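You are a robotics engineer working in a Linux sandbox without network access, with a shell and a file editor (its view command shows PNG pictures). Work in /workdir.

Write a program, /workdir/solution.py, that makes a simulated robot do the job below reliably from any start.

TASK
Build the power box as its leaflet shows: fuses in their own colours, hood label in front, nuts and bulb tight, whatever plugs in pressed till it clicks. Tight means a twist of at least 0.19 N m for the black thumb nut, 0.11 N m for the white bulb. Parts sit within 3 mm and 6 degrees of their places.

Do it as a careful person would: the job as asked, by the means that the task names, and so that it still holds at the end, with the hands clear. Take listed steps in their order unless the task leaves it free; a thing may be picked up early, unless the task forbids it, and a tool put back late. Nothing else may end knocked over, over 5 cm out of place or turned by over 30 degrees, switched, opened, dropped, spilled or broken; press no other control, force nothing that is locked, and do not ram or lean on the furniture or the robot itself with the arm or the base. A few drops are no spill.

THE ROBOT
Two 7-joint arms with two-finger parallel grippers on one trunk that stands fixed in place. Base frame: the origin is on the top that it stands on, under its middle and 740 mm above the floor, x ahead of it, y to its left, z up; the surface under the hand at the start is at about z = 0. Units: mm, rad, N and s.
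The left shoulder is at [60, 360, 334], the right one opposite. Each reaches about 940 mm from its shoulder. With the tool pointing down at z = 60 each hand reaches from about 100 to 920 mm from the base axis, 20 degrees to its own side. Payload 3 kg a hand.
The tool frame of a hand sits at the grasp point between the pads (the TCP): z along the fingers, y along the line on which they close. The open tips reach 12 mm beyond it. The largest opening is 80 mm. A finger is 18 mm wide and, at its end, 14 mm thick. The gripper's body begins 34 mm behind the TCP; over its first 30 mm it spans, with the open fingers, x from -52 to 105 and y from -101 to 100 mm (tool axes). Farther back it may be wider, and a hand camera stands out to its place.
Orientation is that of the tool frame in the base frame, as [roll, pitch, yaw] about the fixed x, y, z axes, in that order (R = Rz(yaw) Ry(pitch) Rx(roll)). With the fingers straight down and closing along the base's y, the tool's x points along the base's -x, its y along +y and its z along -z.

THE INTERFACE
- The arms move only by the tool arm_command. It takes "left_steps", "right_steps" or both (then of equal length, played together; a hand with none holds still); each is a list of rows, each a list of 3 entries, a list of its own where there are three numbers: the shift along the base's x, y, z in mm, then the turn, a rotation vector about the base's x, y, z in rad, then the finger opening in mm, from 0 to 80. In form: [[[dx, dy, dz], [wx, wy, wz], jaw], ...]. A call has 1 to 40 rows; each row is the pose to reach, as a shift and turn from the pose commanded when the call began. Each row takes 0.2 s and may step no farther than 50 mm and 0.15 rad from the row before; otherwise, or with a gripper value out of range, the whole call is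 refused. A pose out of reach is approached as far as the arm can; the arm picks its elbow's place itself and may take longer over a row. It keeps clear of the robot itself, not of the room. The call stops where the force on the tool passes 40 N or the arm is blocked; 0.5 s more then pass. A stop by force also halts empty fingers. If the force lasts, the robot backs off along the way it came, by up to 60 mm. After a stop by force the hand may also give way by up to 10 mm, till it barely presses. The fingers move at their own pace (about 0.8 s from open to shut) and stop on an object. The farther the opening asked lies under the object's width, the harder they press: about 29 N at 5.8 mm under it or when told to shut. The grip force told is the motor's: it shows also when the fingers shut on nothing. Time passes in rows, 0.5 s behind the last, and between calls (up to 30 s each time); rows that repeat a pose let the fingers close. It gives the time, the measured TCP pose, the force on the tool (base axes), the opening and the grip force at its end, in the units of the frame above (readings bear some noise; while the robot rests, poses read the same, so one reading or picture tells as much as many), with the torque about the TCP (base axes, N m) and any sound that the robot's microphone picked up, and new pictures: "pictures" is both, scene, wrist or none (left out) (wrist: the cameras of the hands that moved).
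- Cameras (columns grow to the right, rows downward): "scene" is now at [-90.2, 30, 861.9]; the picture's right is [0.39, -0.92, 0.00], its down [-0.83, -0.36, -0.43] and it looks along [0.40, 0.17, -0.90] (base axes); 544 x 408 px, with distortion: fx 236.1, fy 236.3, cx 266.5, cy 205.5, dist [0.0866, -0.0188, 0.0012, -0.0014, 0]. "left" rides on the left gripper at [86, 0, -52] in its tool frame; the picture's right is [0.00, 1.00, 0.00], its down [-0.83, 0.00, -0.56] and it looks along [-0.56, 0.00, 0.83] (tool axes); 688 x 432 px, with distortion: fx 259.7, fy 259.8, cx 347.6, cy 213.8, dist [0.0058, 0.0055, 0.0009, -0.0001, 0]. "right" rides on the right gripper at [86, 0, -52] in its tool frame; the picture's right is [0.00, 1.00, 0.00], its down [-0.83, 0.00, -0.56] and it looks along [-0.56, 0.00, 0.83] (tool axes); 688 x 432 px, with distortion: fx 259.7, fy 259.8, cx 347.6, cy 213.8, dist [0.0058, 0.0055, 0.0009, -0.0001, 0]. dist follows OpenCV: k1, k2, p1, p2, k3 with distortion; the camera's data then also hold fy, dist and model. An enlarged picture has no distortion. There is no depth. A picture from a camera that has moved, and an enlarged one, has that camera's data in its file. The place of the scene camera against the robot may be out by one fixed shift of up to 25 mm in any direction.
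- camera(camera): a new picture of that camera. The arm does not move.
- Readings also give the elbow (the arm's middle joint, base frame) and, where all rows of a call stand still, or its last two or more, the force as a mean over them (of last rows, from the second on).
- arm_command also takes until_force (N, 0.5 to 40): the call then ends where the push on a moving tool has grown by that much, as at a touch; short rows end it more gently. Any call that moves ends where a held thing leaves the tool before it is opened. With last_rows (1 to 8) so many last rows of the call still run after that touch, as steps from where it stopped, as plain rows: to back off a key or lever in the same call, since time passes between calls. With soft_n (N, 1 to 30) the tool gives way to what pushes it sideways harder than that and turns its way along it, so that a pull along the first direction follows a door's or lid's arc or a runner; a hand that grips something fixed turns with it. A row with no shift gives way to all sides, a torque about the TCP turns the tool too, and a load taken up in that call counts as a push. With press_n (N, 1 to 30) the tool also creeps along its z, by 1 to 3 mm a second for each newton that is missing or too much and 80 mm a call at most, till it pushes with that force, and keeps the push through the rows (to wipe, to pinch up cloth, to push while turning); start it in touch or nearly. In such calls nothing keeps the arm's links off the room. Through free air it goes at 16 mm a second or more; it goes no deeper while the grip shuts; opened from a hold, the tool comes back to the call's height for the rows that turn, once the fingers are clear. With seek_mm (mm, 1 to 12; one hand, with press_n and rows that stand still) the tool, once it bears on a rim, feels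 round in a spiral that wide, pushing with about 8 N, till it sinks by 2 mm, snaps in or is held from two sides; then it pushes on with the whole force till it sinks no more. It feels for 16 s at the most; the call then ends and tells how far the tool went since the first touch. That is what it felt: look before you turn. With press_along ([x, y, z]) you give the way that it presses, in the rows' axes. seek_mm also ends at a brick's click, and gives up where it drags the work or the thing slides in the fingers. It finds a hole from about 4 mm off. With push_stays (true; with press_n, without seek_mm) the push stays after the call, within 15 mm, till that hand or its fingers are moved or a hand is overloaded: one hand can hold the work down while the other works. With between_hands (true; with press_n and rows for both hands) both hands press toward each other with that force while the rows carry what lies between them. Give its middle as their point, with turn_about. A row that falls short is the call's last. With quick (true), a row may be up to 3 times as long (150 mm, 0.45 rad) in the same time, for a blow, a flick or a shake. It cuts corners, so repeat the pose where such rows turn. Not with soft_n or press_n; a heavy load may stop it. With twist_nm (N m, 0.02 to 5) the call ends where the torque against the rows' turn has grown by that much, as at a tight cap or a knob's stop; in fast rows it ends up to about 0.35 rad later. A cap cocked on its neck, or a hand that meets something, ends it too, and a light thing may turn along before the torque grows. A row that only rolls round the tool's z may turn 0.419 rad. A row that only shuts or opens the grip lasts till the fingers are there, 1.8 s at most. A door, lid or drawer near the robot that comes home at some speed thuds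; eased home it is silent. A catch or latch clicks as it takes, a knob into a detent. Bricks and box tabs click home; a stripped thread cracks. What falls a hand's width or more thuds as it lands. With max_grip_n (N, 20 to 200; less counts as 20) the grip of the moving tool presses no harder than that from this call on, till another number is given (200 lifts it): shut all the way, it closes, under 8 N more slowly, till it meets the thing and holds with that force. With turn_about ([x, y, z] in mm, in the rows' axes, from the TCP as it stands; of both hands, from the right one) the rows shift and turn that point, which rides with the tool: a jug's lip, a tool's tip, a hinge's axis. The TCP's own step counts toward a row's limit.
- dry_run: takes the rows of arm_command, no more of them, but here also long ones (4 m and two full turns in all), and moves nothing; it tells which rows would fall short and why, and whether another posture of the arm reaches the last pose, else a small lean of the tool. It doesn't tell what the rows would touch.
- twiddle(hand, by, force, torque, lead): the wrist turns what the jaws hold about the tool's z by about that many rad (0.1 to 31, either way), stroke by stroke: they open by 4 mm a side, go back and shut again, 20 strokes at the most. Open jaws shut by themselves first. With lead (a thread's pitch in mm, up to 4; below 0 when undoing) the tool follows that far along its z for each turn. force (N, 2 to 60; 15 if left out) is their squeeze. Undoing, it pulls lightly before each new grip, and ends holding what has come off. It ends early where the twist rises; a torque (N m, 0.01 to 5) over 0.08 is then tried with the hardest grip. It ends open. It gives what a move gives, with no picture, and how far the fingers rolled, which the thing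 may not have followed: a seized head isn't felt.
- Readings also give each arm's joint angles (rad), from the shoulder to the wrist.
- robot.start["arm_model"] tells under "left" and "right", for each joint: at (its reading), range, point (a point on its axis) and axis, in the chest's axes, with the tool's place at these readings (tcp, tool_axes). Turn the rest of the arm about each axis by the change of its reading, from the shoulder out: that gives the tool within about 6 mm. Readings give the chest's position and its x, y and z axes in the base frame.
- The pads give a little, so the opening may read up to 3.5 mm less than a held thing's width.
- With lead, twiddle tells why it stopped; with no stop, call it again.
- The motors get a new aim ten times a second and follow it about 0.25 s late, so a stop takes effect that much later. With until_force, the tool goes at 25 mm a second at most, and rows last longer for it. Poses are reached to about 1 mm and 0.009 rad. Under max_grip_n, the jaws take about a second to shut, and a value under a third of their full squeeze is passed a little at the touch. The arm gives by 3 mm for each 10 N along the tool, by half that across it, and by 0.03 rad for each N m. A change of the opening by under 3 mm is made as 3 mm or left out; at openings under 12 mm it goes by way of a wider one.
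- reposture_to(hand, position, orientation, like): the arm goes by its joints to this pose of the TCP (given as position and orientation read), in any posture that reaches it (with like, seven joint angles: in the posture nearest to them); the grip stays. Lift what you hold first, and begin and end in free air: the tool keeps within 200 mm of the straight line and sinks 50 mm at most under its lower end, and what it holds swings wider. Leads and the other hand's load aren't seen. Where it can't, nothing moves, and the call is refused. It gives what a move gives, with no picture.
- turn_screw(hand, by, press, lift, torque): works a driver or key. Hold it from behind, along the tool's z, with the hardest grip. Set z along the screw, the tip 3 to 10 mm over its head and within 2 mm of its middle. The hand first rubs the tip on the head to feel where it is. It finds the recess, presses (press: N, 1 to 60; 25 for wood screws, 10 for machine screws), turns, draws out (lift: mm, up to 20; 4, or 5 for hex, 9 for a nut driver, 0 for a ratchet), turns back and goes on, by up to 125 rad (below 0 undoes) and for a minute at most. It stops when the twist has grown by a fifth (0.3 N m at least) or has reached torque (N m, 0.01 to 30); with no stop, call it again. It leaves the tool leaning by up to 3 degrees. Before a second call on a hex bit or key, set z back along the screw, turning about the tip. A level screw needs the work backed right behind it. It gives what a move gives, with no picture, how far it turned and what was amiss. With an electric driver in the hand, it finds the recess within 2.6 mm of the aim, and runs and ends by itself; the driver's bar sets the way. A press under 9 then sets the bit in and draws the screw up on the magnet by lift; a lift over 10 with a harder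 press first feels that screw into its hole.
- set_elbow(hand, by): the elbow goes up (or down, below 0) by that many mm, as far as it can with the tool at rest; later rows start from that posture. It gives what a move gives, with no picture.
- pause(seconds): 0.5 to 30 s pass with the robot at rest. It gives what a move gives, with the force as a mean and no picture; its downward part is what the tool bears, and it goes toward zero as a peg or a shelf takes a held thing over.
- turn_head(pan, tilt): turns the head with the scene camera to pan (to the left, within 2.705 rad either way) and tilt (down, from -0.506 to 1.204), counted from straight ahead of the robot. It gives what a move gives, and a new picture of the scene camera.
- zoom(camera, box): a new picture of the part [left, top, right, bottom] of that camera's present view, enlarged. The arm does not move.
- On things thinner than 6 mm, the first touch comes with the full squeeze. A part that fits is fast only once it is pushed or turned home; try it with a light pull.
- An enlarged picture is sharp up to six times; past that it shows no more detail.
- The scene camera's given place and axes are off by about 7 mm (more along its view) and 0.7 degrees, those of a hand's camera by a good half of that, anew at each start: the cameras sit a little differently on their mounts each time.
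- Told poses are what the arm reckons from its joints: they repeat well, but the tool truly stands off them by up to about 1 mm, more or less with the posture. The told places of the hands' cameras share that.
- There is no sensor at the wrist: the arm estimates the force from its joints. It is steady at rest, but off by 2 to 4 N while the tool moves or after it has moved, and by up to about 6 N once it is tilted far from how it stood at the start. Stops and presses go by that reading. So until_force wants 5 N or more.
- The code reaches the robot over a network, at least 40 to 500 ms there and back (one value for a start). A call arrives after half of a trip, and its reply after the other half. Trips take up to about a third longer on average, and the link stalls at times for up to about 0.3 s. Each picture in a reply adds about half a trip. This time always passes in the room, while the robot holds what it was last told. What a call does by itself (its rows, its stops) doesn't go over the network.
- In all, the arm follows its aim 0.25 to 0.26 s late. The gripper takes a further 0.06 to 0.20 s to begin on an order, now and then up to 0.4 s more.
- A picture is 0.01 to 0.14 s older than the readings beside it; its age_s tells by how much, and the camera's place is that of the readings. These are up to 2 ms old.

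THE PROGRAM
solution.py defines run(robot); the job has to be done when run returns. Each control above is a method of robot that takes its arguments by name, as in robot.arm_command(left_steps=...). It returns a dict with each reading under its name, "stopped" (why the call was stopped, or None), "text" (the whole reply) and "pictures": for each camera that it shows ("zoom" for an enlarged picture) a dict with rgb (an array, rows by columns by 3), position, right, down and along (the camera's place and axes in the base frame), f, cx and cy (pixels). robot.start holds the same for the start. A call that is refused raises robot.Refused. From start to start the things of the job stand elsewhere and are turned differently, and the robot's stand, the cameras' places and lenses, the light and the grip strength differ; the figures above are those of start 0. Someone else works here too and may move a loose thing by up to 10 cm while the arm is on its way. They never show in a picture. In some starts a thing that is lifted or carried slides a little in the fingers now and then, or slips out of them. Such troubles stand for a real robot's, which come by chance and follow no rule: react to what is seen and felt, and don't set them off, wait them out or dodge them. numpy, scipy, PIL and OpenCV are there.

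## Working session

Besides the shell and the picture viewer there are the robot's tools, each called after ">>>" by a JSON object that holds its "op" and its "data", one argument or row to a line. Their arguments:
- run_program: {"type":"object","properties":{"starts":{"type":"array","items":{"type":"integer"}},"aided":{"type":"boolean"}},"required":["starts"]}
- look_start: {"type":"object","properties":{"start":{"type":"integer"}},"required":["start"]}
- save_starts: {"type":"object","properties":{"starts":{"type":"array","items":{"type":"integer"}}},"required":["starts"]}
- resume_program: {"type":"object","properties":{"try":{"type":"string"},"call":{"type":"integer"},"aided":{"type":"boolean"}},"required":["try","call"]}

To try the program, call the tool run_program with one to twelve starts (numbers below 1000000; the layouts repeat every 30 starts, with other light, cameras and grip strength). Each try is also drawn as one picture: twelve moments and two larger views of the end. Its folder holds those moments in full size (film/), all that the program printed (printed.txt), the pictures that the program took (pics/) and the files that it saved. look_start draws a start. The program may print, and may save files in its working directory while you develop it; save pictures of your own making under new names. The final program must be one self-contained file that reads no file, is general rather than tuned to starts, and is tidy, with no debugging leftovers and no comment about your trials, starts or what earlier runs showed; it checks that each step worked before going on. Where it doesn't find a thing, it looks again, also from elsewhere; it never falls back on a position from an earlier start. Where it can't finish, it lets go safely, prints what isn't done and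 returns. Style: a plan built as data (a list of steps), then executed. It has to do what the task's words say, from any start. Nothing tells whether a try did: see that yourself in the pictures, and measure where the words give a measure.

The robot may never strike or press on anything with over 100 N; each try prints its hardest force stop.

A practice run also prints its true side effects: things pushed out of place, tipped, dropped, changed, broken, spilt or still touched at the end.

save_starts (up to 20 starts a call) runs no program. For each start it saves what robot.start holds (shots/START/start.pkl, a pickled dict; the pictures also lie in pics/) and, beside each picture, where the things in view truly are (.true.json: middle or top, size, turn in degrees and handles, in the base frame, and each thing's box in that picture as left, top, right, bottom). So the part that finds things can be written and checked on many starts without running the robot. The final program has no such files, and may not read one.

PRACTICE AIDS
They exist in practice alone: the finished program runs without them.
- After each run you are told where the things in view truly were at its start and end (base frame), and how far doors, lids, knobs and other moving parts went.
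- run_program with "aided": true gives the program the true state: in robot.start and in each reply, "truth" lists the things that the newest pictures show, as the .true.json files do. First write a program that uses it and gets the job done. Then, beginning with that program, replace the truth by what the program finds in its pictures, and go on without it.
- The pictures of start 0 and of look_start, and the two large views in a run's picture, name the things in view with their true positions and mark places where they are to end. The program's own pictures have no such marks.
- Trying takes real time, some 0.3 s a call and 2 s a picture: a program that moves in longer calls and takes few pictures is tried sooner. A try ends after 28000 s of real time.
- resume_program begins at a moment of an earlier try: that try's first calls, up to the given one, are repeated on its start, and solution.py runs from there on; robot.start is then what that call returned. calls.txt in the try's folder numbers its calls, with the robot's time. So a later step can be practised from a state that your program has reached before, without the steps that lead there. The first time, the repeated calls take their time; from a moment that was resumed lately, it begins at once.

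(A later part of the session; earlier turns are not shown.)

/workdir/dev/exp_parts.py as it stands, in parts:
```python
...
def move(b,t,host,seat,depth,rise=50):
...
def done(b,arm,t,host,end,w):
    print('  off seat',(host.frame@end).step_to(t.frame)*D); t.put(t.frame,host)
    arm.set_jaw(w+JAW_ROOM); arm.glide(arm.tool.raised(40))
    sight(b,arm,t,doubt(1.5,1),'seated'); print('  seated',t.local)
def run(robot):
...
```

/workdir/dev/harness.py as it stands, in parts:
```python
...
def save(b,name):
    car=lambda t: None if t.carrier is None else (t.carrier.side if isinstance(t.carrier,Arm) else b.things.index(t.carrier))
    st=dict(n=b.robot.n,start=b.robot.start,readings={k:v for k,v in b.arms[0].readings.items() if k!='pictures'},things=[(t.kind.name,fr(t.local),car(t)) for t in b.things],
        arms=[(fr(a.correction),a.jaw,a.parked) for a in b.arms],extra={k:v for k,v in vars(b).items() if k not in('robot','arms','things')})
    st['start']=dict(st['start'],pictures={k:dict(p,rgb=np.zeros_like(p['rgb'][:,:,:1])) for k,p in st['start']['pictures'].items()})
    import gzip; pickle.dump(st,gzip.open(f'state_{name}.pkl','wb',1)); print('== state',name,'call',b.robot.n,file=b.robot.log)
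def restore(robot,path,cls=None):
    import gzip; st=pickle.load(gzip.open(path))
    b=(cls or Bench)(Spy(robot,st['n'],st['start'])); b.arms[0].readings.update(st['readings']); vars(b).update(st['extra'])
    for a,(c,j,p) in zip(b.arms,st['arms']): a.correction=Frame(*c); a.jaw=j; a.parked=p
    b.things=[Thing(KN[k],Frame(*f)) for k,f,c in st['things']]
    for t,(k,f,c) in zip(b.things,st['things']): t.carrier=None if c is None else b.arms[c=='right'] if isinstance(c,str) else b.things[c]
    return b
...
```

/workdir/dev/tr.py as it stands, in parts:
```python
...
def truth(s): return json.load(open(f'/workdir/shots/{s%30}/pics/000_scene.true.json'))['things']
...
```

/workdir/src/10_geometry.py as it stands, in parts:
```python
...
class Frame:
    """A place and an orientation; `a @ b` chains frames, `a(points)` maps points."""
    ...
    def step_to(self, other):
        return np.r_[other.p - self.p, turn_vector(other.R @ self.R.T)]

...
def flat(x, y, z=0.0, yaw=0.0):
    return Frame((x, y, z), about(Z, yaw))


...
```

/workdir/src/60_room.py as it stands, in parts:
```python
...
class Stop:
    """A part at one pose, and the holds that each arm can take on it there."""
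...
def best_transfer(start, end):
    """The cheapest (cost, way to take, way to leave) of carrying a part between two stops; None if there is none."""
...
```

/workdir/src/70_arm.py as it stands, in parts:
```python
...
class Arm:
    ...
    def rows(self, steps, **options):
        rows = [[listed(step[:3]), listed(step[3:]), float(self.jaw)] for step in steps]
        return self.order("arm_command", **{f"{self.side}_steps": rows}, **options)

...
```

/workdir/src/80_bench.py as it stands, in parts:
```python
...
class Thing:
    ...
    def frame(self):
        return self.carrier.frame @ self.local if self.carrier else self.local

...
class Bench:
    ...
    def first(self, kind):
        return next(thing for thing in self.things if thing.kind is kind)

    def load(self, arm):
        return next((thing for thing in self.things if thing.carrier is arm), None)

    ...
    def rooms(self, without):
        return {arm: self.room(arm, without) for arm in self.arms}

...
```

```bash
cd /workdir && cat src/60_room.py src/70_arm.py src/80_bench.py
```

```text
# ---------------------------------------------------------------------------
# Keeping clear
# ---------------------------------------------------------------------------

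def finger_skin(opening):
    return np.vstack([f(FINGER_SKIN) for f in finger_frames(opening)])


class Room:
    """Obstacles: things as maps of their heights, and the robot's tall bodies as rods (end, end, radius)."""

    CORNER, SIZE = np.array([-400, -1000]), (2000, 1400)

    def __init__(self, items, rods):
        self.rods, self.maps, self.outlines = rods, {}, []
        for kind, frame in items:
            for solid in (s for s in kind.solids if not s.mark):
                rings = frame(solid.rings)
                for layer in zip(rings[:-1], rings[1:]):
                    points = np.vstack(layer)
                    hull = cv2.convexHull(np.round((points[:, :2] - self.CORNER) * 16).astype(np.int32))
                    self.outlines.append((points[:, 2].max(), hull))
        self.outlines.sort(key=lambda outline: outline[0])

    def heights(self, points, margin):
        """The greatest height within `margin` of each point's place."""
        if margin not in self.maps:
            self.maps[margin] = grid = np.zeros(self.SIZE, np.float32)
            for top, hull in self.outlines:
                cv2.fillConvexPoly(grid, hull, top, shift=4)
                cv2.polylines(grid, [hull], True, top, max(1, int(2 * margin - 1)), shift=4)
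        cells = np.clip(points[..., :2] - self.CORNER + 0.5, 0, np.array(self.SIZE[::-1]) - 1).astype(int)
        return self.maps[margin][cells[..., 1], cells[..., 0]]

    def over(self, points, beside, above):
        return (points[..., 2] - self.heights(points, beside) > above).all(-1)

    def berth(self, points, radii=0):
        """For each set of balls, how far it stays from the rods."""
        gap = np.full(len(points), np.inf)
        for a, b, radius in self.rods:
            offsets, span = points - a, np.subtract(b, a)
            along = offsets @ span
            share = np.clip(along / (span @ span), 0, 1)
            squares = np.einsum("nij,nij->ni", offsets, offsets) + share * (share * (span @ span) - 2 * along)
            gap = np.minimum(gap, (np.sqrt(np.abs(squares)) - radii).min(1) - radius)
        return gap

    def hand_berth(self, places, axes):
        return self.berth(placed(HAND_BALLS[:, :3], places, axes), HAND_BALLS[:, 3])

    def arm_berth(self, chain, q):
        """How far the links stay from the rods; minus infinity where they come near a thing."""
        balls = chain.balls(q)
        return np.where(self.over(balls, 62, 62), self.berth(balls[:, 3:], LINK_RADII[3:]), -np.inf)

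    def fits_hand(self, places, axes, opening, margin, drop=1.5):
        """Whether the fingers keep `margin` aside and `drop` above everything, and the palm somewhat more."""
        free = self.over(placed(finger_skin(opening), places, axes), margin, drop)
        free[free] = self.over(placed(PALM_SKIN, places[free], axes[free]), margin + 2, max(drop, margin + 2))
        return free

    def crowding(self, places, axes, opening):
        """A cost for each pose of the hand: nothing with ample room, infinite where it would touch."""
        cost, tight = np.full(len(places), np.inf), tightness(self.hand_berth(places, axes))
        left = np.flatnonzero(np.isfinite(tight))
        for margin, price in ((1.5, 3.0), (4, 1.0), (9, 0.3), (16, 0.0)):
            left = left[self.fits_hand(places[left], axes[left], opening, margin)]
            cost[left] = price
        return cost + tight


def tightness(berth):
    """The cost of coming this near the robot's own body; near the limit the robot has the last word."""
    return np.interp(berth, (-14, 0, 10, 30), (10, 4, 1, 0), left=np.inf)


def postures(chain, room, places, axes, rise=0.0):
    """The least awkward clear posture for each tool pose, from which the tool can also rise, and its cost."""
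    best, cost = np.zeros((len(places), 7)), np.full(len(places), np.inf)
    for swings in ((0,), (1, -1), (1.9, -1.9)):
        todo = np.flatnonzero((cost > 0.8) & (np.linalg.norm(places - chain.shoulder, axis=1) < 960))
        if len(todo) == 0:
            break
        index = np.tile(todo, len(swings))
        q = np.vstack([chain.seeds(places[todo], axes[todo], swing) for swing in swings])
        q, good = chain.solve(places[index], axes[index], q, 45)
        berth = room.arm_berth(chain, q)
        good &= chain.margin(q) > 0.08
        if rise and good.any():
            raised = places[index[good]] + rise * Z, axes[index[good]]
            above, reached = chain.solve(*raised, q[good], 12, relax=False)
            berth[good] = np.minimum.reduce([berth[good], room.arm_berth(chain, above), room.hand_berth(*raised) + 6])
            good[good] = reached & (chain.margin(above) > 0.05)
        for i, posture, strain in zip(index[good], q[good], (chain.strain(q)[0] + tightness(berth))[good]):
            if strain < cost[i]:
                best[i], cost[i] = posture, strain
    return best, cost


def swings_clear(chain, room, start, end, opening, load):
    """Whether the arm, with the points of its load, can go straight by its joints between two postures."""
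    q = start + np.linspace(0, 1, 5 + int(np.abs(end - start).max() / 0.035))[:, None] * (end - start)
    places, axes, _, _ = chain.forward(q)
    cargo = placed(load, places, axes)
    berth = np.minimum.reduce([room.arm_berth(chain, q), room.hand_berth(places, axes), room.berth(cargo) + 10])
    gone = np.abs(q - start).max(1), np.abs(q - end).max(1)
    if (berth < np.minimum.reduce([np.full(len(q), 20), berth[0] - 2 + 30 * gone[0], berth[-1] - 2 + 30 * gone[1]])).any():
        return False
    return berth.min() > -20 and all(
        room.fits_hand(places[some], axes[some], opening, margin, margin).all() and room.over(cargo[some], margin, margin).all()
        for some, margin in ((slice(None), 4), (np.minimum(*gone) > 0.12, 16)))


def mild_swings(chain, start, end):
    """Postures that cut a swing into parts in which the tool strays little from a straight line."""
    places = chain.forward(start + np.linspace(0, 1, 15)[:, None] * (end - start))[0]
    line = places[0] + np.linspace(0, 1, 15)[:, None] * (places[-1] - places[0])
    if np.linalg.norm(places - line, axis=1).max() < 140 and places[:, 2].min() > line[:, 2].min() - 30:
        return [end]
    return mild_swings(chain, start, (start + end) / 2) + mild_swings(chain, (start + end) / 2, end)


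def find_route(chain, room, start, end, opening, load):
    """How far to rise straight up, and the postures to swing through to a place straight above the end's."""
    ends = np.array([start, end])
    places, axes, _, _ = chain.forward(ends)
    lifted, lowest_berth = [], None
    for level in np.r_[0, np.arange(places[:, 2].min() + 30, 480, 35)]:
        rises = np.maximum(0, level - places[:, 2])
        q, reached = chain.solve(places + rises[:, None] * Z, axes, ends, 15, relax=False)
        berth = np.minimum(room.arm_berth(chain, q), room.hand_berth(places + rises[:, None] * Z, axes))
        if level and not (reached & (berth > np.minimum(lowest_berth - 2, 12))).all():
            break
        lowest_berth = lowest_berth if level else berth
        lifted.append((rises[0], *q))
        if swings_clear(chain, room, *q, opening, load):
            return rises[0], mild_swings(chain, *q)
    draws = np.random.default_rng(0).normal(size=(150, 7)) * np.linspace(0.1, 0.8, 150)[:, None]
    for k, draw in enumerate(draws):
        rise, a, b = lifted[-1 - k % min(3, len(lifted))]
        via = np.clip((a + b) / 2 + draw, chain.low + 0.1, chain.high - 0.1)
        if swings_clear(chain, room, a, via, opening, load) and swings_clear(chain, room, via, b, opening, load):
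            return rise, mild_swings(chain, a, via) + mild_swings(chain, via, b)
    return None


# ---------------------------------------------------------------------------
# Choosing grasps
# ---------------------------------------------------------------------------

JAW_ROOM = 6
HOVER = 50


class Holds:
    """All ways to hold a kind of part, as tool frames in the part's frame.

    Holds of one family differ only by the part's symmetry, so one may end what another began."""

    def __init__(self, kind):
        frames, self.grips, prices, pitches = [], [], [], []
        for rank, grip in enumerate(kind.grips):
            stations = [(0, grip.height, 0, 0.0)] + [
                (pitch, height, depth, 3 + abs(pitch) / 60 + 0.3 * k + depth / 5) for pitch in np.arange(-172.5, 181, 7.5)
                for k, height in enumerate(grip.slanted) for depth in grip.depths]
            for (pitch, height, depth, price), flip in itertools.product(stations, (0, 180)[:1 + kind.symmetry % 2]):
                R = about(Z, grip.across + 90 + flip) @ about(Y, 180 + pitch)
                hold = Frame(height * Z - depth * R[:, 2], R)
                if PALM.gap(hold.inv(kind.skin)) > 3 and kind.shape.gap(hold(finger_skin(grip.width + 3))) > 1:
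                    frames += [spin @ hold for spin in kind.spins]
                    self.grips.append(grip)
                    prices.append(price + 1.2 * rank)
                    pitches.append(price > 0)
        self.places, self.axes = stacked(frames)
        self.family = np.arange(len(frames)) // kind.symmetry
        self.price, self.slanted = np.array(prices), np.array(pitches)
        self.width = np.array([grip.width for grip in self.grips])[self.family]


@dataclass
class Way:
    """A pose of one arm's tool at a part, with the posture for it."""
    cost: float
    arm: "Arm"
    tool: Frame
    q: np.ndarray
    grip: Grip = None
    slanted: bool = False


class Stop:
    """A part at one pose, and the holds that each arm can take on it there."""

    def __init__(self, kind, frame, rooms, slanted, rise=HOVER):
        frame = kind.plain(frame)
        self.frame, self.rooms, self.holds, self.rise = frame, rooms, kind.holds, rise
        self.places, self.axes = frame(self.holds.places), frame.R @ self.holds.axes
        level = np.abs(self.axes[:, 2, 1]) < (0.17 if kind.symmetry == ROUND else 0.6)
        usable = level & (self.axes[:, 2, 2] < -0.2) & (slanted | ~self.holds.slanted[self.holds.family])
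        self.costs, self.solved = {}, {arm: {} for arm in rooms}
        for arm, room in rooms.items():
            self.costs[arm] = cost = np.full(len(usable), np.inf)
            near = usable & (np.linalg.norm(self.places - arm.chain.shoulder, axis=1) < 960)
            for width in np.unique(self.holds.width[near]):
                some = near & (self.holds.width == width)
                cost[some] = room.crowding(self.places[some], self.axes[some], width + JAW_ROOM)
            cost += 1 + self.axes[:, 2, 2]

    def family_costs(self, arm):
        return self.costs[arm].reshape(len(self.holds.price), -1).min(1)

    def ways(self, arm, families):
        """For each of these families the ways in which the arm can take one of its holds."""
        solved, cost = self.solved[arm], self.costs[arm]
        todo = np.flatnonzero(np.isfinite(cost) & np.isin(self.holds.family, [f for f in families if f not in solved]))
        solved.update({f: [] for f in families if f not in solved})
        found = postures(arm.chain, self.rooms[arm], self.places[todo], self.axes[todo], self.rise)
        for i, q, strain in zip(todo, *found):
            f, tool = self.holds.family[i], Frame(self.places[i], self.axes[i])
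            if np.isfinite(strain) and not arm.shuns(tool):
                solved[f].append(Way(cost[i] + strain, arm, tool, q, self.holds.grips[f], self.holds.slanted[f]))
        return [solved[f] for f in families]


def best_transfer(start, end):
    """The cheapest (cost, way to take, way to leave) of carrying a part between two stops; None if there is none."""
    best = (np.inf, None, None)
    for arm in start.rooms:
        floor = start.holds.price + start.family_costs(arm) + end.family_costs(arm)
        order = np.argsort(floor)[:np.isfinite(floor).sum()]
        for families in np.split(order, range(24, len(order), 24)):
            if len(families) == 0 or floor[families[0]] > best[0] - 1:
                break
            for f, takes, leaves in zip(families, start.ways(arm, families), end.ways(arm, families)):
                for take, leave in itertools.product(takes, leaves):
                    cost = (start.holds.price[f] + take.cost + leave.cost + 0.1 * np.abs(take.q - leave.q).max()
                            + 0.05 * np.abs(take.q - arm.q).max() + 0.3 * arm.parked)
                    if cost < best[0]:
                        best = (cost, take, leave)
    return best


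# ---------------------------------------------------------------------------
# The arms
# ---------------------------------------------------------------------------

class Setback(Exception):
    """A step didn't go as planned; it may be tried again after a fresh look."""


def listed(values):
    return [float(v) for v in values]


class Arm:
    """One arm with its gripper and camera. `readings` is shared by both arms and kept up to date."""

    def __init__(self, robot, readings, side):
        self.robot, self.readings, self.side = robot, readings, side
        self.sign = 1 if side == "left" else -1
        chest = Frame(readings["chest position"], np.array(readings["chest axes"]).T)
        self.chain = Chain(readings["arm_model"][side], chest)
        self.lens = View(readings["pictures"][side])
        self.mount, self.correction = self.tool.inv @ self.lens.told, Frame()
        self.jaw, self.parked, self.shunned = 80.0, False, []

    @property
    def tool(self):
        angles = self.readings[f"{self.side}_orientation"]
        return Frame(self.readings[f"{self.side}_position"], Rotation.from_euler("xyz", angles).as_matrix())

    frame = tool

    @property
    def q(self):
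        return np.array(self.readings[f"{self.side}_joint angles"])

    @property
    def opening(self):
        return self.readings[f"{self.side}_gripper_width"]

    @property
    def force(self):
        return np.array(self.readings[f"{self.side}_contact_force"])

    @property
    def camera(self):
        """The camera's frame within the tool's."""
        return self.mount @ self.correction

    def rods(self, q):
        """This arm in a posture, as rods for the other one to keep off."""
        (p,), (R,), (points,), (axes,) = self.chain.forward(q[None])
        return [(points[0] - 81 * axes[1], points[0] + 81 * axes[1], 73), (points[0], points[2], 75),
                (points[3], points[4], 130), (p - 220 * R[:, 2], p - 60 * R[:, 2], 135)]

    def shuns(self, tool):
        """Whether the arm has failed to get to such a pose before."""
        return any(np.linalg.norm(tool.p - other.p) < 12 and np.linalg.norm(other.step_to(tool)[3:]) < 0.2
                   for other in self.shunned)

    def order(self, control, **arguments):
        reply = getattr(self.robot, control)(**arguments)
        self.readings.update(reply)
        return reply

    def rows(self, steps, **options):
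        rows = [[listed(step[:3]), listed(step[3:]), float(self.jaw)] for step in steps]
        return self.order("arm_command", **{f"{self.side}_steps": rows}, **options)

    def glide(self, goal, stride=40, **options):
        """Moves in a straight line, by at most `stride` mm a row."""
        step = self.tool.step_to(goal)
        count = int(np.clip(np.ceil(max(np.linalg.norm(step[:3]) / stride, np.linalg.norm(step[3:]) / 0.12)), 1, 40))
        return self.rows([step * (k + 1) / count for k in range(count)], **options)

    def set_jaw(self, opening):
        self.jaw = np.clip(opening, 0, 80)
        return self.rows([np.zeros(6)])

    def swing(self, q, goal=None):
        """Goes by the joints to a posture, or to the pose `goal` in the posture nearest to it."""
        if goal is None:
            (p,), (R,), _, _ = self.chain.forward(q[None])
            goal = Frame(p, R)
        self.parked = False
        return self.order("reposture_to", hand=self.side, position=listed(goal.p), like=listed(q),
                          orientation=listed(Rotation.from_matrix(goal.R).as_euler("xyz")))

    def zoom(self, low, high):
        """An enlarged picture that holds at least the pixels between the two corners."""
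        size = self.lens.size
        half = size / 2 * np.clip(((high - low) / size).max(), 1 / 6, 1)
        middle = np.clip((low + high) / 2, half, size - half)
        box = [int(round(v)) for v in (*(middle - half), *(middle + half))]
        return self.robot.zoom(camera=self.side, box=box)["pictures"]["zoom"]

    def view(self, picture):
        view = View(picture, self.correction)
        view.screens = [(FINGER, self.tool @ frame) for frame in finger_frames(self.opening)]
        return view

    def look(self, points, border=12):
        """A view of these points, with so many mm around them."""
        self.lens.frame = self.tool @ self.camera
        pixels = np.clip(self.lens.project(points), 0, self.lens.size)
        pad = border * self.lens.focal[0] / max(self.lens.depth(points).mean(), 60)
        return self.view(self.zoom(pixels.min(0) - pad, pixels.max(0) + pad))

    def panorama(self, tiles):
        """The camera's whole view, put together from tiles x tiles enlarged pictures."""
        size, picture = self.lens.size * tiles, None
        for corner in itertools.product(range(tiles), repeat=2):
            low = self.lens.size * corner / tiles
            tile = self.zoom(low - 3, low + self.lens.size / tiles + 3)
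            focal = self.lens.focal[0] * tiles
            picture = picture or dict(tile, rgb=np.zeros((*size[::-1], 3), np.uint8), f=focal, fy=focal,
                                      cx=(size[0] - 1) / 2, cy=(size[1] - 1) / 2)
            scale = focal / tile["f"]
            warp = np.c_[scale * np.eye(2), (size - 1) / 2 - scale * np.array([tile["cx"], tile["cy"]])]
            cv2.warpAffine(tile["rgb"], warp, tuple(size), picture["rgb"], borderMode=cv2.BORDER_TRANSPARENT)
        return self.view(picture)

    def calibrate(self):
        """Finds where the camera truly sits on the gripper from pictures of the fingers."""
        pairs = []
        for opening in (80, 16):
            self.set_jaw(opening)
            lines = finger_lines(self.opening)
            for points in np.split(self.tool(lines.points), 2 if opening > 40 else 1):
                view = self.look(points, 10)
                view.frame, view.screens = self.tool.inv @ view.told, []
                pairs.append((lines, view))
        fit = fit_edges(pairs, Frame(), doubt(4.5, 0.35))
        if fit.support > 0.6:
            self.correction = self.mount.inv @ fit.frame.inv @ self.mount
        return fit.support > 0.6

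    def facing(self, eye, target, bearing):
        """The tool pose that aims the camera from `eye` at `target`, with the fingers toward the bearing."""
        along = unit(np.subtract(target, eye))
        right = unit(np.cross(about(Z, bearing)[:, 0], along))
        return Frame(eye, np.c_[right, np.cross(along, right), along]) @ self.camera.inv


# ---------------------------------------------------------------------------
# The bench: what stands where, and getting about in it
# ---------------------------------------------------------------------------

PARKED = np.array([-2.2, 0.05, 0, 1.85, 0, 1.25, 0])


@dataclass(eq=False)
class Thing:
    """A thing on its own, in a hand or built into another thing; `local` is its frame within that carrier's."""
    kind: Kind
    local: Frame
    carrier: object = None

    @property
    def frame(self):
        return self.carrier.frame @ self.local if self.carrier else self.local

    def put(self, frame, carrier=None):
        self.local, self.carrier = (carrier.frame.inv @ frame if carrier else frame), carrier

    @property
    def corners(self):
        return self.frame(self.kind.shape.corners)


class Bench:
    """Both arms and all things, with the moves that every step is made of."""

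    def __init__(self, robot):
        self.robot, readings = robot, dict(robot.start)
        self.arms = [Arm(robot, readings, side) for side in ("left", "right")]
        self.things = []

    def other(self, arm):
        return self.arms[arm is self.arms[0]]

    def first(self, kind):
        return next(thing for thing in self.things if thing.kind is kind)

    def load(self, arm):
        return next((thing for thing in self.things if thing.carrier is arm), None)

    def room(self, arm, without=None, standing=False):
        items = [(t.kind, t.frame) for t in self.things if t is not without and t.carrier is not arm]
        other = self.other(arm)
        return Room([(MOUNTS, Frame()), *items], [*TRUNK, *other.rods(other.q if standing else PARKED)])

    def rooms(self, without):
        return {arm: self.room(arm, without) for arm in self.arms}

    def travel(self, arm, goal, q):
        """Brings the tool to a pose in free air: straight up, across by the joints, straight down."""
        room, load = self.room(arm, standing=True), self.load(arm)
        cargo = load.local(load.kind.skin) if load else np.zeros((1, 3))
        q, reached = arm.chain.solve(*stacked([goal]), q[None], 15, relax=False)
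        route = reached[0] and find_route(arm.chain, room, arm.q, q[0], arm.opening, cargo)
        if not route:
            arm.shunned.append(goal)
            raise Setback("there is no clear way")
        rise, swings = route
        if rise:
            arm.glide(arm.tool.raised(rise))
        for posture in swings:
            arm.swing(posture)
        arm.glide(goal)
        if np.linalg.norm(arm.tool.p - goal.p) > 6:
            arm.shunned.append(goal)
            raise Setback("the arm didn't get there")

    def go(self, arm, goal):
        q, cost = postures(arm.chain, self.room(arm), *stacked([goal]))
        if not np.isfinite(cost[0]):
            raise Setback("a pose is out of reach")
        self.travel(arm, goal, q[0])

    def park(self, arm):
        if not arm.parked:
            self.travel(arm, arm.chain.pose(PARKED), PARKED)
            arm.parked = True

    def screens(self, thing):
        """The things that may hide part of this one."""
        return [(t.kind.shape, t.frame) for t in self.things
                if t is not thing and np.linalg.norm(t.frame.p - thing.frame.p) < t.kind.radius + thing.kind.radius + 150]

    def fit(self, thing, views, cov):
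        return fit_edges([(thing.kind.shape, view) for view in views], thing.frame, cov, self.screens(thing))
```

```bash
cd /workdir && cat dev/core.py dev/harness.py dev/exp_parts.py dev/tsearch.py dev/pano.py dev/tr.py dev/mont.py; cat solution.py
```

```text
import glob, pickle, sys, os, json
for _f in sorted(glob.glob('/workdir/src/*.py')):
    exec(compile(open(_f).read(), _f, 'exec'))
np.set_printoptions(precision=2,suppress=True,linewidth=170)
sys.path.insert(0,'/workdir/dev')
from mont import mont
def draw(view, items, scale=1, gamma=1):
    im=np.ascontiguousarray((255*(view.rgb[...,::-1]/255.)**gamma).astype(np.uint8))
    if scale!=1: im=cv2.resize(im,None,fx=scale,fy=scale,interpolation=cv2.INTER_CUBIC)
    for shape,frame in items:
        i=shape.seen_edges(frame.inv(view.frame.p)); P=frame(shape.points[i])
        P=P[(view.depth(P)>10)]; P=P[~view.screened(P)] if len(P) else P
        for u in (view.project(P)+.5)*scale-.5:
            if 0<=u[0]<im.shape[1]-2 and 0<=u[1]<im.shape[0]-1: im[int(round(u[1])),int(round(u[0]))]=(0,255,0); im[int(round(u[1]))+1-1,int(round(u[0]))+1]=(0,255,0)
    return im
def hef(v): return Frame(v[:3],turn(v[3:]))
"""development harness: logs calls, saves / restores state"""
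from tr import *
import core, time
KN={k.name:k for k in vars(core).values() if isinstance(k,Kind)}
class Spy:
    def __init__(s,robot,n0=0,start=None):
        s._r=robot; s.n=n0; s.start=start or robot.start; s.Refused=robot.Refused; s.log=open('log.txt','w',buffering=1)
    def __getattr__(s,name):
        f=getattr(s._r,name)
        def call(**k):
            s.n+=1
            a={x:(y if 'steps' not in x else '%dx(%.1f %.1f %.1f r%.1f j%.0f)'%(len(y),*y[-1][0],57.3*np.linalg.norm(y[-1][1]),y[-1][2])) for x,y in k.items() if x not in('like','orientation','position')}
            try: r=f(**k)
            except s.Refused as e: print(s.n,name,a,'REFUSED',e,file=s.log); raise
            side=k.get('hand') or ('left' if 'left_steps' in k else 'right')
            if name!='zoom' and side+'_position' in r:
                known=('time_s','left_','right_','chest','head ','left joints','right joints')
                rest=[l.replace("the force on the tool changed by as much as was asked; the commanded pose now lies on the row's line, as far along as the tool got",'touch') for l in r['text'].split('\n') if l and not l.startswith(known)]
                print(s.n,name[:6],side[0],' '.join(str(y) if 'steps' in x else f'{x}={y}' for x,y in a.items() if x!='hand'),'-> t',r['time_s'],r[side+'_position'],'F',r[side+'_contact_force'],'Tz',r[side+'_wrist_torque'][2],'w',r[side+'_gripper_width'],r[side+'_grip_force'],rest or '',
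                    [x[:20] for x,y in r.items() if y is not None and x not in('text','pictures','stopped') and not x.startswith(known)] or '',file=s.log)
            else: print(s.n,name,a,file=s.log)
            return r
        return call
def fr(f): return (f.p,f.R)
def save(b,name):
    car=lambda t: None if t.carrier is None else (t.carrier.side if isinstance(t.carrier,Arm) else b.things.index(t.carrier))
    st=dict(n=b.robot.n,start=b.robot.start,readings={k:v for k,v in b.arms[0].readings.items() if k!='pictures'},things=[(t.kind.name,fr(t.local),car(t)) for t in b.things],
        arms=[(fr(a.correction),a.jaw,a.parked) for a in b.arms],extra={k:v for k,v in vars(b).items() if k not in('robot','arms','things')})
    st['start']=dict(st['start'],pictures={k:dict(p,rgb=np.zeros_like(p['rgb'][:,:,:1])) for k,p in st['start']['pictures'].items()})
    import gzip; pickle.dump(st,gzip.open(f'state_{name}.pkl','wb',1)); print('== state',name,'call',b.robot.n,file=b.robot.log)
def restore(robot,path,cls=None):
    import gzip; st=pickle.load(gzip.open(path))
    b=(cls or Bench)(Spy(robot,st['n'],st['start'])); b.arms[0].readings.update(st['readings']); vars(b).update(st['extra'])
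    for a,(c,j,p) in zip(b.arms,st['arms']): a.correction=Frame(*c); a.jaw=j; a.parked=p
    b.things=[Thing(KN[k],Frame(*f)) for k,f,c in st['things']]
    for t,(k,f,c) in zip(b.things,st['things']): t.carrier=None if c is None else b.arms[c=='right'] if isinstance(c,str) else b.things[c]
    return b
NS=[0]
def snap(b,view,things,label=''):
    NS[0]+=1; cv2.imwrite('s%03d_%s.png'%(b.robot.n,label),draw(view,[(t.kind.shape,t.frame) for t in things]))
def from_truth(b,s):
    b.things=[Thing(*tframe(t)) for t in truth(s)]
import sys; sys.path.insert(0,'/workdir/dev')
from harness import *
D=np.array([1,1,1,57,57,57])
def sight(b,arm,t,cov,lab,views=None,pts=None):
    v=arm.look(t.corners if pts is None else pts); f=b.fit(t,(views or [])+[v],cov)
    print(' ',lab,'sup %.2f'%f.support,t.frame.step_to(f.frame)*D); t.put(f.frame,t.carrier); snap(b,v,[t],lab); return v
def move(b,t,host,seat,depth,rise=50):
    k=t.kind; rooms=b.rooms(t)
    for sl in (False,True):
        c,take,leave=best_transfer(Stop(k,t.frame,rooms,sl),Stop(k,host.frame@seat,rooms,sl,rise))
        if take: break
    arm=take.arm; print('==',k.name,c,arm.side,take.grip,b.robot.n)
    b.park(b.other(arm)); hold=t.frame.inv@take.tool; end=host.frame.inv@leave.tool@hold.inv
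    arm.set_jaw(take.grip.width+JAW_ROOM); b.travel(arm,take.tool.raised(50),take.q)
    v=sight(b,arm,t,doubt((3,3,1),(1,1,.1 if k.symmetry==24 else 2)),'hover')
    arm.glide((t.frame@hold).raised(22)); sight(b,arm,t,doubt((1,1,1),(.5,.5,.1 if k.symmetry==24 else 1)),'near',[v])
    arm.glide(t.frame@hold,until_force=8)
    f0=t.frame; arm.set_jaw(0); t.put(t.frame,arm); print('  w',arm.opening,t.local)
    sight(b,arm,t,doubt((.5,.5,.5),(1,1,.1 if k.symmetry==24 else 1),arm.tool.R),'held'); anchor=t.local
    arm.glide(arm.tool.raised(50))
    if arm.opening<3: print('slipped'); t.put(f0); return move(b,t,host,seat,depth,rise)
    b.travel(arm,leave.tool.raised(rise),leave.q)
    sight(b,arm,t,doubt((.5,.3,.5),(1,1,.1 if k.symmetry==24 else 1),arm.tool.R),'over')
    sight(b,arm,host,doubt((2,2,1),(.3,.3,1)),'host')
    for i in range(3):
        goal=(host.frame@end).raised(depth+3)@t.local.inv
        arm.glide(goal); print('  err',arm.tool.step_to(goal)*D)
        if i==0: sight(b,arm,host,doubt((1,1,.5),(.2,.2,.3)),'seat',pts=(host.frame@seat)(k.shape.corners+0)+0)
    arm.glide(arm.tool.raised(-depth-8),stride=5,until_force=6)
    print('  off seat',(host.frame@end).step_to(t.frame)*D)
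    return arm,end
def done(b,arm,t,host,end,w):
    print('  off seat',(host.frame@end).step_to(t.frame)*D); t.put(t.frame,host)
    arm.set_jaw(w+JAW_ROOM); arm.glide(arm.tool.raised(40))
    sight(b,arm,t,doubt(1.5,1),'seated'); print('  seated',t.local)
def run(robot):
    b=restore(robot,'/workdir/runs/020_start6/state_plugged.pkl'); ch=b.first(CHASSIS)
    t=b.first(PLATE); arm,end=move(b,t,ch,flat(-40,0,82),19); w=arm.opening
    arm.rows([np.zeros(6)]*3,press_n=8,press_along=[0,0,-1]); done(b,arm,t,ch,end,w); save(b,'plate')
    for x,t in zip(STUDS,[t for t in b.things if t.kind is NUT]):
        arm,end=move(b,t,ch,flat(x,0,88),13)
        for i in range(4):
            r=arm.order('twiddle',hand=arm.side,by=25,force=15,torque=0.26,lead=1.0); print('  tw',(ch.frame@end).step_to(t.frame)[:3],r['stopped'])
            if r['stopped']: break
        t.put(ch.frame@end.raised(ch.frame.inv(t.frame.p)[2]-88),ch)
        done(b,arm,t,ch,end,25); save(b,'nut%d'%x)
from pano import *
import time
ORDER=[LEAFLET,HOOD,CHASSIS,PLATE,RACK,STAND]+[CELL]*6+[BULB,RELAY,BOARD,PLUG,RED_FUSE,BLUE_FUSE,NUT,NUT]
def go(d,extra=False):
    s=int(d.split('start')[1]); V=panos(d); t0=time.time()
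    tints=[Tints(v,table_colour(v)) for v in V]; out=table_outline(tints)
    for t in tints: t.explain(MOUNTS.solids+COLUMNS,Frame())
    spots=np.mgrid[-60:800:6,-1000:1000:6].reshape(2,-1).T; spots=spots[within(out,spots)]
    found=[]; T=truth(s); txt=[]
    for k in ORDER+([CELL,NUT,PLUG,RED_FUSE,BLUE_FUSE,BULB,BOARD,RELAY,STAND] if extra else []):
        sc,f=search(k,tints,spots,[(a.shape,b) for a,b in found])
        if len(found)>=len(ORDER): txt.append('x%s %.2f'%(k.name[:5],sc)); continue
        found.append((k,f))
        for t in tints: t.explain(k.solids,f)
        c=[t for t in T if kind_of(t['name']) is k]; e=''
        if c:
            t=min(c,key=lambda t:np.linalg.norm(t['centre']-f(k.middle))); d_=np.linalg.norm(t['centre']-f(k.middle)); tl=angle_between(f.R[:,2],Z)
            dy=(f.yaw-t['yaw']+180/k.symmetry)%(360/k.symmetry)-180/k.symmetry if k.symmetry<24 and tl<30 else 0
            if d_>4 or abs(tl-t['tilt'])>5 or abs(dy)>4: e='!(%.0fmm tilt %.0f/%.0f yaw %.0f)'%(d_,tl,t['tilt'],dy)
        txt.append('%s %.2f%s'%(k.name[:5],sc,e))
    print(s,'%.0fs'%(time.time()-t0),' '.join(txt),flush=True)
    return V,found
if __name__=='__main__':
    ims=[]
    for d in sys.argv[1:]:
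        V,found=go(glob.glob('/workdir/runs/'+d)[0],True); ims+=[draw(v,[(k.shape,f) for k,f in found])[50:1150] for v in V]
    mont('v/a.png',2,.45,ims[:4])
from tr import *
def panos(d):
    out=[]
    for k,w in pickle.load(open(d+'/pano.pkl','rb')).items():
        v=View.__new__(View); v.__dict__.update(w); v.frame=Frame(**w['frame']); v.told=Frame(**w['told']); v.screens=[(FINGER,Frame(**f)) for f in w['screens']]; out.append(v)
    return out
"""truth helpers"""
from core import *
KINDS={'chassis':CHASSIS,'cell':CELL,'red fuse':RED_FUSE,'blue fuse':BLUE_FUSE,'relay':RELAY,'board':BOARD,'plate':PLATE,'nut':NUT,'hood':HOOD,'plug':PLUG,'bulb':BULB}
def kind_of(n): return next(k for s,k in KINDS.items() if s in n)
def truth(s): return json.load(open(f'/workdir/shots/{s%30}/pics/000_scene.true.json'))['things']
def tframe(t):
    k=kind_of(t['name']); return k,flat(t['centre'][0],t['centre'][1],t['foot_top_z'][0],t['yaw'])
#!/usr/bin/env python3
"""mont.py out cols scale files... : montage"""
import sys, cv2, numpy as np, os
def mont(out, cols, scale, files, labels=None):
    ims=[]
    for i,f in enumerate(files):
        im=cv2.imread(f) if isinstance(f,str) else f.copy()
        if scale!=1: im=cv2.resize(im,None,fx=scale,fy=scale,interpolation=cv2.INTER_CUBIC if scale>1 else cv2.INTER_AREA)
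        lab=labels[i] if labels else (os.path.basename(f)[:-4] if isinstance(f,str) else str(i))
        cv2.putText(im,lab,(3,14),0,.45,(0,0,0),3);cv2.putText(im,lab,(3,14),0,.45,(0,255,255),1)
        ims.append(im)
    h=max(i.shape[0] for i in ims);w=max(i.shape[1] for i in ims)
    rows=(len(ims)+cols-1)//cols
    M=np.zeros((rows*h,cols*w,3),np.uint8)
    for k,im in enumerate(ims):
        M[k//cols*h:k//cols*h+im.shape[0],k%cols*w:k%cols*w+im.shape[1]]=im
    cv2.imwrite(out,M)
if __name__=='__main__':
    mont(sys.argv[1],int(sys.argv[2]),float(sys.argv[3]),sys.argv[4:])
import sys; sys.path.insert(0,'/workdir/dev')
from harness import *
D=np.array([1,1,1,57,57,57])
def sight(b,arm,t,cov,lab,views=None,pts=None):
    v=arm.look(t.corners if pts is None else pts); f=b.fit(t,(views or [])+[v],cov)
    print(' ',lab,'sup %.2f'%f.support,t.frame.step_to(f.frame)*D); t.put(f.frame,t.carrier); snap(b,v,[t],lab); return v
def move(b,t,host,seat,depth,rise=50):
    k=t.kind; rooms=b.rooms(t)
    for sl in (False,True):
        c,take,leave=best_transfer(Stop(k,t.frame,rooms,sl),Stop(k,host.frame@seat,rooms,sl,rise))
        if take: break
    arm=take.arm; print('==',k.name,c,arm.side,take.grip,b.robot.n)
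    b.park(b.other(arm)); hold=t.frame.inv@take.tool; end=host.frame.inv@leave.tool@hold.inv
    arm.set_jaw(take.grip.width+JAW_ROOM); b.travel(arm,take.tool.raised(50),take.q)
    v=sight(b,arm,t,doubt((3,3,1),(1,1,.1 if k.symmetry==24 else 2)),'hover')
    arm.glide((t.frame@hold).raised(22)); sight(b,arm,t,doubt((1,1,1),(.5,.5,.1 if k.symmetry==24 else 1)),'near',[v])
    arm.glide(t.frame@hold,until_force=8)
    f0=t.frame; arm.set_jaw(0); t.put(t.frame,arm); print('  w',arm.opening,t.local)
    sight(b,arm,t,doubt((.5,.5,.5),(1,1,.1 if k.symmetry==24 else 1),arm.tool.R),'held'); anchor=t.local
    arm.glide(arm.tool.raised(50))
    if arm.opening<3: print('slipped'); t.put(f0); return move(b,t,host,seat,depth,rise)
    b.travel(arm,leave.tool.raised(rise),leave.q)
    sight(b,arm,t,doubt((.5,.3,.5),(1,1,.1 if k.symmetry==24 else 1),arm.tool.R),'over')
    sight(b,arm,host,doubt((2,2,1),(.3,.3,1)),'host')
    for i in range(3):
        goal=(host.frame@end).raised(depth+3)@t.local.inv
        arm.glide(goal); print('  err',arm.tool.step_to(goal)*D)
        if i==0: sight(b,arm,host,doubt((1,1,.5),(.2,.2,.3)),'seat',pts=(host.frame@seat)(k.shape.corners+0)+0)
    arm.glide(arm.tool.raised(-depth-8),stride=5,until_force=6)
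    print('  off seat',(host.frame@end).step_to(t.frame)*D)
    return arm,end
def done(b,arm,t,host,end,w):
    print('  off seat',(host.frame@end).step_to(t.frame)*D); t.put(t.frame,host)
    arm.set_jaw(w+JAW_ROOM); arm.glide(arm.tool.raised(40))
    sight(b,arm,t,doubt(1.5,1),'seated'); print('  seated',t.local)
def run(robot):
    b=restore(robot,'/workdir/runs/021_start6/state_plate.pkl'); b.robot.n=260; ch=b.first(CHASSIS)
    arm=b.arms[1]; arm.readings.update({k:v for k,v in robot.start.items() if k!='pictures'}); arm.jaw=0
    t=b.first(NUT); t.put(ch.frame@flat(-112,0,94)); print(arm.q,arm.chain.low[6],arm.chain.high[6])
    def tz(): return arm.readings['right_wrist_torque'][2]
    def roll(a,lead=1.0,**k):
        n=int(np.ceil(abs(a)/.4)); r=arm.rows([np.r_[0,0,-lead*a/6.283*(i+1)/n,0,0,-a*(i+1)/n] for i in range(n)],**k); return r
    def see():
        v=arm.look(t.corners); f=b.fit(t,[v],doubt((.3,.3,1.5),(.3,.3,.1))); t.put(f.frame); snap(b,v,[t],'n'); return '%.2f %s'%(f.support,ch.frame.inv(t.frame.p))
    t.put(ch.frame@flat(-112,0,88.5))
    def back():
        arm.set_jaw(33); roll(-(arm.q[6]-arm.chain.low[6]-0.6),0); arm.glide(Frame(t.frame((0,0,14)),arm.tool.R))
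    back(); arm.set_jaw(0)
    def series(n,a):
        out=[]
        for i in range(n): r=roll(a,0); out.append((tz(),arm.opening)); r.get('heard') and print(r['heard'])
        print(np.array(out).T)
    series(20,.2); arm.order('pause',seconds=2); print('paused',tz()); arm.set_jaw(33); print('open',tz())
    back(); series(20,.2); back()
    for nm in (.3,.4,.5,.6,.8):
        arm.set_jaw(0); q0=arm.q[6]; r=roll(.8,0,twist_nm=nm); a=tz(); arm.set_jaw(33); print(nm,'%.2f'%(arm.q[6]-q0),bool(r['stopped']),r.get('heard'),a,tz())
```

```bash
cd /workdir && cat > dev/t.py <<'E'
from harness import *
import gzip
st=pickle.load(gzip.open('/workdir/runs/021_start6/state_plate.pkl'))
for k,f,c in st['things']: print(k,Frame(*f),c)
for t in truth(6): print(t)
E
cd dev && python t.py | cut -c1-330; ls ../runs
```

```text
chassis [312.8  78.7  -0.1] [-91.2   0.1  -0.1] None
cell [166.  91.   0.] [48.  0.  0.] None
cell [136. -80.   0.] [129.   0.   0.] None
cell [ 109. -218.    0.] [75.  0.  0.] None
cell [  49. -115.    0.] [56.  0.  0.] None
cell [ 517. -337.    0.] [-159.    0.    0.] None
cell [ 283. -196.    0.] [116.   0.   0.] None
contact plate [-40.5   0.1  82.2] [ 0.1 -0.1  0.4] 0
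red fuse [ 78.5 -41.8  17.2] [-0.2 -0.1 -1.4] 0
blue fuse [77.8 41.9 18.3] [-0.5  0.   0.1] 0
relay [78.8  0.3 17.3] [-0.1 -0.6  0.4] 0
charger board [119.6  -0.6  14.7] [179.3  -0.3  -0. ] 0
thumb nut [434. 107.   0.] [-42.   0.   0.] None
thumb nut [454.  56.   0.] [-81.   0.   0.] None
hood [273. 470.   0.] [-86.   0.   0.] None
plug [ 456. -225.    6.] [-93.   0.   0.] None
leaflet [541.  230.4  -1.1] [-5.7 -0.3 -0.6] None
rack [ 464.4 -112.7   -0.9] [86.9 -0.6 -1.4] None
bulb stand [ 342. -287.    0.] [0. 0. 0.] None
bulb [ 342. -287.    6.] [0. 0. 0.] None
{'name': 'power box chassis', 'centre': [312.0, 78.0, 51.0], 'size': [290.0, 146.0, 101.0], 'yaw': -92.0, 'tilt': 0, 'foot_top_z': [0.0, 101.0], 'box': [245, 171, 315, 215]}
{'name': 'large blue cell', 'centre': [166.0, 91.0, 34.0], 'size': [32.0, 32.0, 68.0], 'yaw': 48.0, 'tilt': 0, 'foot_top_z': [0.0, 68.0], 'box': [266, 213, 273, 225]}
{'name': 'large blue cell', 'centre': [136.0, -80.0, 34.0], 'size': [32.0, 32.0, 68.0], 'yaw': 129.0, 'tilt': 0, 'foot_top_z': [0.0, 68.0], 'box': [302, 230, 313, 242]}
{'name': 'large blue cell', 'centre': [109.0, -218.0, 34.0], 'size': [32.0, 32.0, 68.0], 'yaw': 75.0, 'tilt': 0, 'foot_top_z': [0.0, 68.0], 'box': [334, 246, 349, 258]}
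{'name': 'large blue cell', 'centre': [49.0, -115.0, 34.0], 'size': [32.0, 32.0, 68.0], 'yaw': 56.0, 'tilt': 0, 'foot_top_z': [0.0, 68.0], 'box': [307, 254, 319, 265]}
{'name': 'large blue cell', 'centre': [517.0, -337.0, 34.0], 'size': [32.0, 32.0, 68.0], 'yaw': -159.0, 'tilt': 0, 'foot_top_z': [0.0, 68.0], 'box': [372, 165, 388, 178]}
{'name': 'large blue cell', 'centre': [283.0, -196.0, 34.0], 'size': [32.0, 32.0, 68.0], 'yaw': 116.0, 'tilt': 0, 'foot_top_z': [0.0, 68.0], 'box': [335, 204, 347, 216]}
{'name': 'contact plate', 'centre': [460.0, 248.0, 9.0], 'size': [168.0, 80.0, 18.0], 'yaw': -89.0, 'tilt': 0, 'foot_top_z': [0.0, 18.0], 'box': [236, 149, 272, 169]}
{'name': 'red fuse', 'centre': [469.0, -6.0, 25.0], 'size': [29.0, 9.0, 34.0], 'yaw': -93.0, 'tilt': 0, 'foot_top_z': [8.0, 42.0], 'box': [302, 163, 309, 168]}
{'name': 'blue fuse', 'centre': [465.0, -66.0, 25.0], 'size': [29.0, 9.0, 34.0], 'yaw': -93.0, 'tilt': 0, 'foot_top_z': [8.0, 42.0], 'box': [314, 166, 322, 172]}
{'name': 'yellow relay', 'centre': [551.0, -159.0, 20.0], 'size': [28.0, 28.0, 39.0], 'yaw': -132.0, 'tilt': 0, 'foot_top_z': [0.0, 39.0], 'box': [336, 154, 345, 164]}
{'name': 'charger board', 'centre': [459.0, -174.0, 34.0], 'size': [10.0, 48.0, 58.0], 'yaw': -93.0, 'tilt': 3, 'foot_top_z': [5.0, 63.0], 'box': [340, 167, 345, 180]}
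{'name': 'black thumb nut', 'centre': [434.0, 107.0, 8.0], 'size': [25.0, 25.0, 15.0], 'yaw': -42.0, 'tilt': 0, 'foot_top_z': [0.0, 15.0], 'box': [277, 166, 283, 172]}
{'name': 'black thumb nut', 'centre': [454.0, 56.0, 8.0], 'size': [25.0, 25.0, 15.0], 'yaw': -81.0, 'tilt': 0, 'foot_top_z': [0.0, 15.0], 'box': [289, 165, 294, 171]}
{'name': 'orange hood', 'centre': [273.0, 470.0, 68.0], 'size': [284.0, 140.0, 135.0], 'yaw': -86.0, 'tilt': 0, 'foot_top_z': [0.0, 135.0], 'box': [164, 150, 231, 199]}
{'name': 'red isolator plug', 'centre': [456.0, -225.0, 27.0], 'size': [26.0, 26.0, 42.0], 'yaw': -93.0, 'tilt': 0, 'foot_top_z': [6.0, 48.0], 'box': [349, 174, 357, 182]}
003_start2
004_start2
005_start0
006_start1
006_start2
006_start4
007_start16
008_start21
008_start23
008_start29
008_start7
009_start21
010_start21
010_start34
011_start31
011_start32
011_start44
011_start48
011_start53
011_start59
011_start7
012_start0
013_start0
014_start0
015_start6
016_start6
017_start6
018_start6
019_start6
020_start6
021_start6
022_start6
023_start6
024_start6
```

```bash
cd /workdir && python - <<'E'
s=open('dev/exp_parts.py').read()
s=s[:s.index('def run(robot)')]+'''def run(robot):
    b=restore(robot,'/workdir/runs/021_start6/state_plate.pkl'); ch=b.first(CHASSIS)
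    t=b.first(HOOD); arm,end=move(b,t,ch,flat(0,0,14),100,rise=115); w=arm.opening
    arm.rows([np.zeros(6)]*3,press_n=10,press_along=[0,0,-1]); print('  off seat',(ch.frame@end).step_to(t.frame)*D)
    arm.rows([np.zeros(6)]*3,press_n=25,press_along=[0,0,-1]); done(b,arm,t,ch,end,w); save(b,'hood')
'''
open('solution.py','w').write(s)
E
cat > dev/t.py <<'E'
from harness import *
class R: Refused=Exception; start=None
b=restore(R(),'/workdir/runs/021_start6/state_plate.pkl'); ch=b.first(CHASSIS); t=b.first(HOOD); k=HOOD; rooms=b.rooms(t)
for sl in (False,True):
    c,take,leave=best_transfer(Stop(k,t.frame,rooms,sl),Stop(k,ch.frame@flat(0,0,14),rooms,sl,115))
    print(c,take and (take.arm.side,take.tool,take.grip,take.q,leave.tool,leave.q))
E
cd dev && python t.py
```

```text
inf None
5.292410845659596 ('right', [273. 470. 129.] [  94.   -37.5 -180. ], Grip(across=90, width=14, height=130, slanted=(129,), depths=(0, 4)), array([ 0.9 ,  1.16,  0.59,  1.17, -0.53,  0.34, -3.32]), [313.   78.5 142.9] [  88.7  -37.6 -179.9], array([-0.01,  0.44,  0.79,  2.61, -0.71, -0.29, -3.3 ]))
```

>>> {"op": "resume_program", "data": {
  "try": "runs/021_start6",
  "call": 168
}}

```text
start 6: the program crashed; ended at 241 s after 19 calls; force stops 3, the hardest at 40 N; side effects: none; picture: runs/025_start6/film.png
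truly, at the start (base frame, mm): power box chassis middle [312.0, 78.0, 51.0], turned -92.0 degrees; large blue cell middle [166.0, 91.0, 34.0], turned 48.0 degrees; large blue cell middle [136.0, -80.0, 34.0], turned 129.0 degrees; large blue cell middle [109.0, -218.0, 34.0], turned 75.0 degrees; large blue cell middle [49.0, -115.0, 34.0], turned 56.0 degrees; large blue cell middle [517.0, -337.0, 34.0], turned -159.0 degrees; large blue cell middle [283.0, -196.0, 34.0], turned 116.0 degrees; contact plate middle [460.0, 248.0, 9.0], turned -89.0 degrees; red fuse middle [469.0, -6.0, 25.0], turned -93.0 degrees; blue fuse middle [465.0, -66.0, 25.0], turned -93.0 degrees; yellow relay middle [551.0, -159.0, 20.0], turned -132.0 degrees; charger board middle [459.0, -174.0, 34.0], turned -93.0 degrees; black thumb nut middle [434.0, 107.0, 8.0], turned -42.0 degrees; black thumb nut middle [454.0, 56.0, 8.0], turned -81.0 degrees; orange hood middle [273.0, 470.0, 68.0], turned -86.0 degrees; red isolator plug middle [456.0, -225.0, 27.0], turned -93.0 degrees
truly, at the end (base frame, mm): power box chassis middle [312.0, 78.0, 51.0], turned -92.0 degrees; large blue cell middle [166.0, 91.0, 34.0], turned 48.0 degrees; large blue cell middle [136.0, -80.0, 34.0], turned 129.0 degrees; large blue cell middle [109.0, -218.0, 34.0], turned 75.0 degrees; large blue cell middle [49.0, -115.0, 34.0], turned 56.0 degrees; large blue cell middle [283.0, -196.0, 34.0], turned 116.0 degrees; contact plate middle [313.0, 119.0, 91.0], turned -91.0 degrees; red fuse middle [268.0, 1.0, 35.0], turned -92.0 degrees; blue fuse middle [352.0, -1.0, 35.0], turned -92.0 degrees; yellow relay middle [310.0, 1.0, 38.0], turned -92.0 degrees; charger board middle [309.0, -41.0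, 43.0], turned 88.0 degrees; black thumb nut middle [434.0, 107.0, 8.0], turned -42.0 degrees; black thumb nut middle [454.0, 56.0, 8.0], turned -81.0 degrees; orange hood middle [273.0, 470.0, 68.0], turned -86.0 degrees; white bulb middle [342.0, -287.0, 39.0], turned -115.0 degrees; power box leaflet middle [625.0, 223.0, 133.0], turned -92.0 degrees
== hood 5.292410845659596 right Grip(across=90, width=14, height=130, slanted=(129,), depths=(0, 4)) 168
  hover sup 0.69 [ 6.43 -1.66 -0.83 -0.31 -0.26 -0.54]
  near sup 0.70 [-0.88 -0.01  0.14 -0.04  0.76  0.18]
  w 0.0 [-92.3   0.7 119.3] [179.5  37.5 178.9]
  held sup 0.77 [-0.34  0.18 -0.04  0.01 -0.03  0.01]
slipped
== hood 4.679749858284858 right Grip(across=90, width=14, height=130, slanted=(129,), depths=(0, 4)) 185
Traceback (most recent call last):
  File "solution.py", line 38, in run
    t=b.first(HOOD); arm,end=move(b,t,ch,flat(0,0,14),100,rise=115); w=arm.opening
                             ~~~~^^^^^^^^^^^^^^^^^^^^^^^^^^^^^^^^^^
  File "solution.py", line 21, in move
    if arm.opening<3: print('slipped'); t.put(f0); return move(b,t,host,seat,depth,rise)
                                                          ~~~~^^^^^^^^^^^^^^^^^^^^^^^^^^
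  File "solution.py", line 14, in move
    arm.set_jaw(take.grip.width+JAW_ROOM); b.travel(arm,take.tool.raised(50),take.q)
                                           ~~~~~~~~^^^^^^^^^^^^^^^^^^^^^^^^^^^^^^^^^
  File "/workdir/src/80_bench.py", line 67, in travel
    arm.swing(posture)
    ~~~~~~~~~^^^^^^^^^
  File "/workdir/src/70_arm.py", line 87, in swing
    return self.order("reposture_to", hand=self.side, position=listed(goal.p), like=listed(q),
           ~~~~~~~~~~^^^^^^^^^^^^^^^^^^^^^^^^^^^^^^^^^^^^^^^^^^^^^^^^^^^^^^^^^^^^^^^^^^^^^^^^^
  File "/workdir/src/70_arm.py", line 63, in order
    reply = getattr(self.robot, control)(**arguments)
  File "/workdir/dev/harness.py", line 13, in call
    try: r=f(**k)
           ~^^^^^
Refused: it found no way there; nothing moved
```

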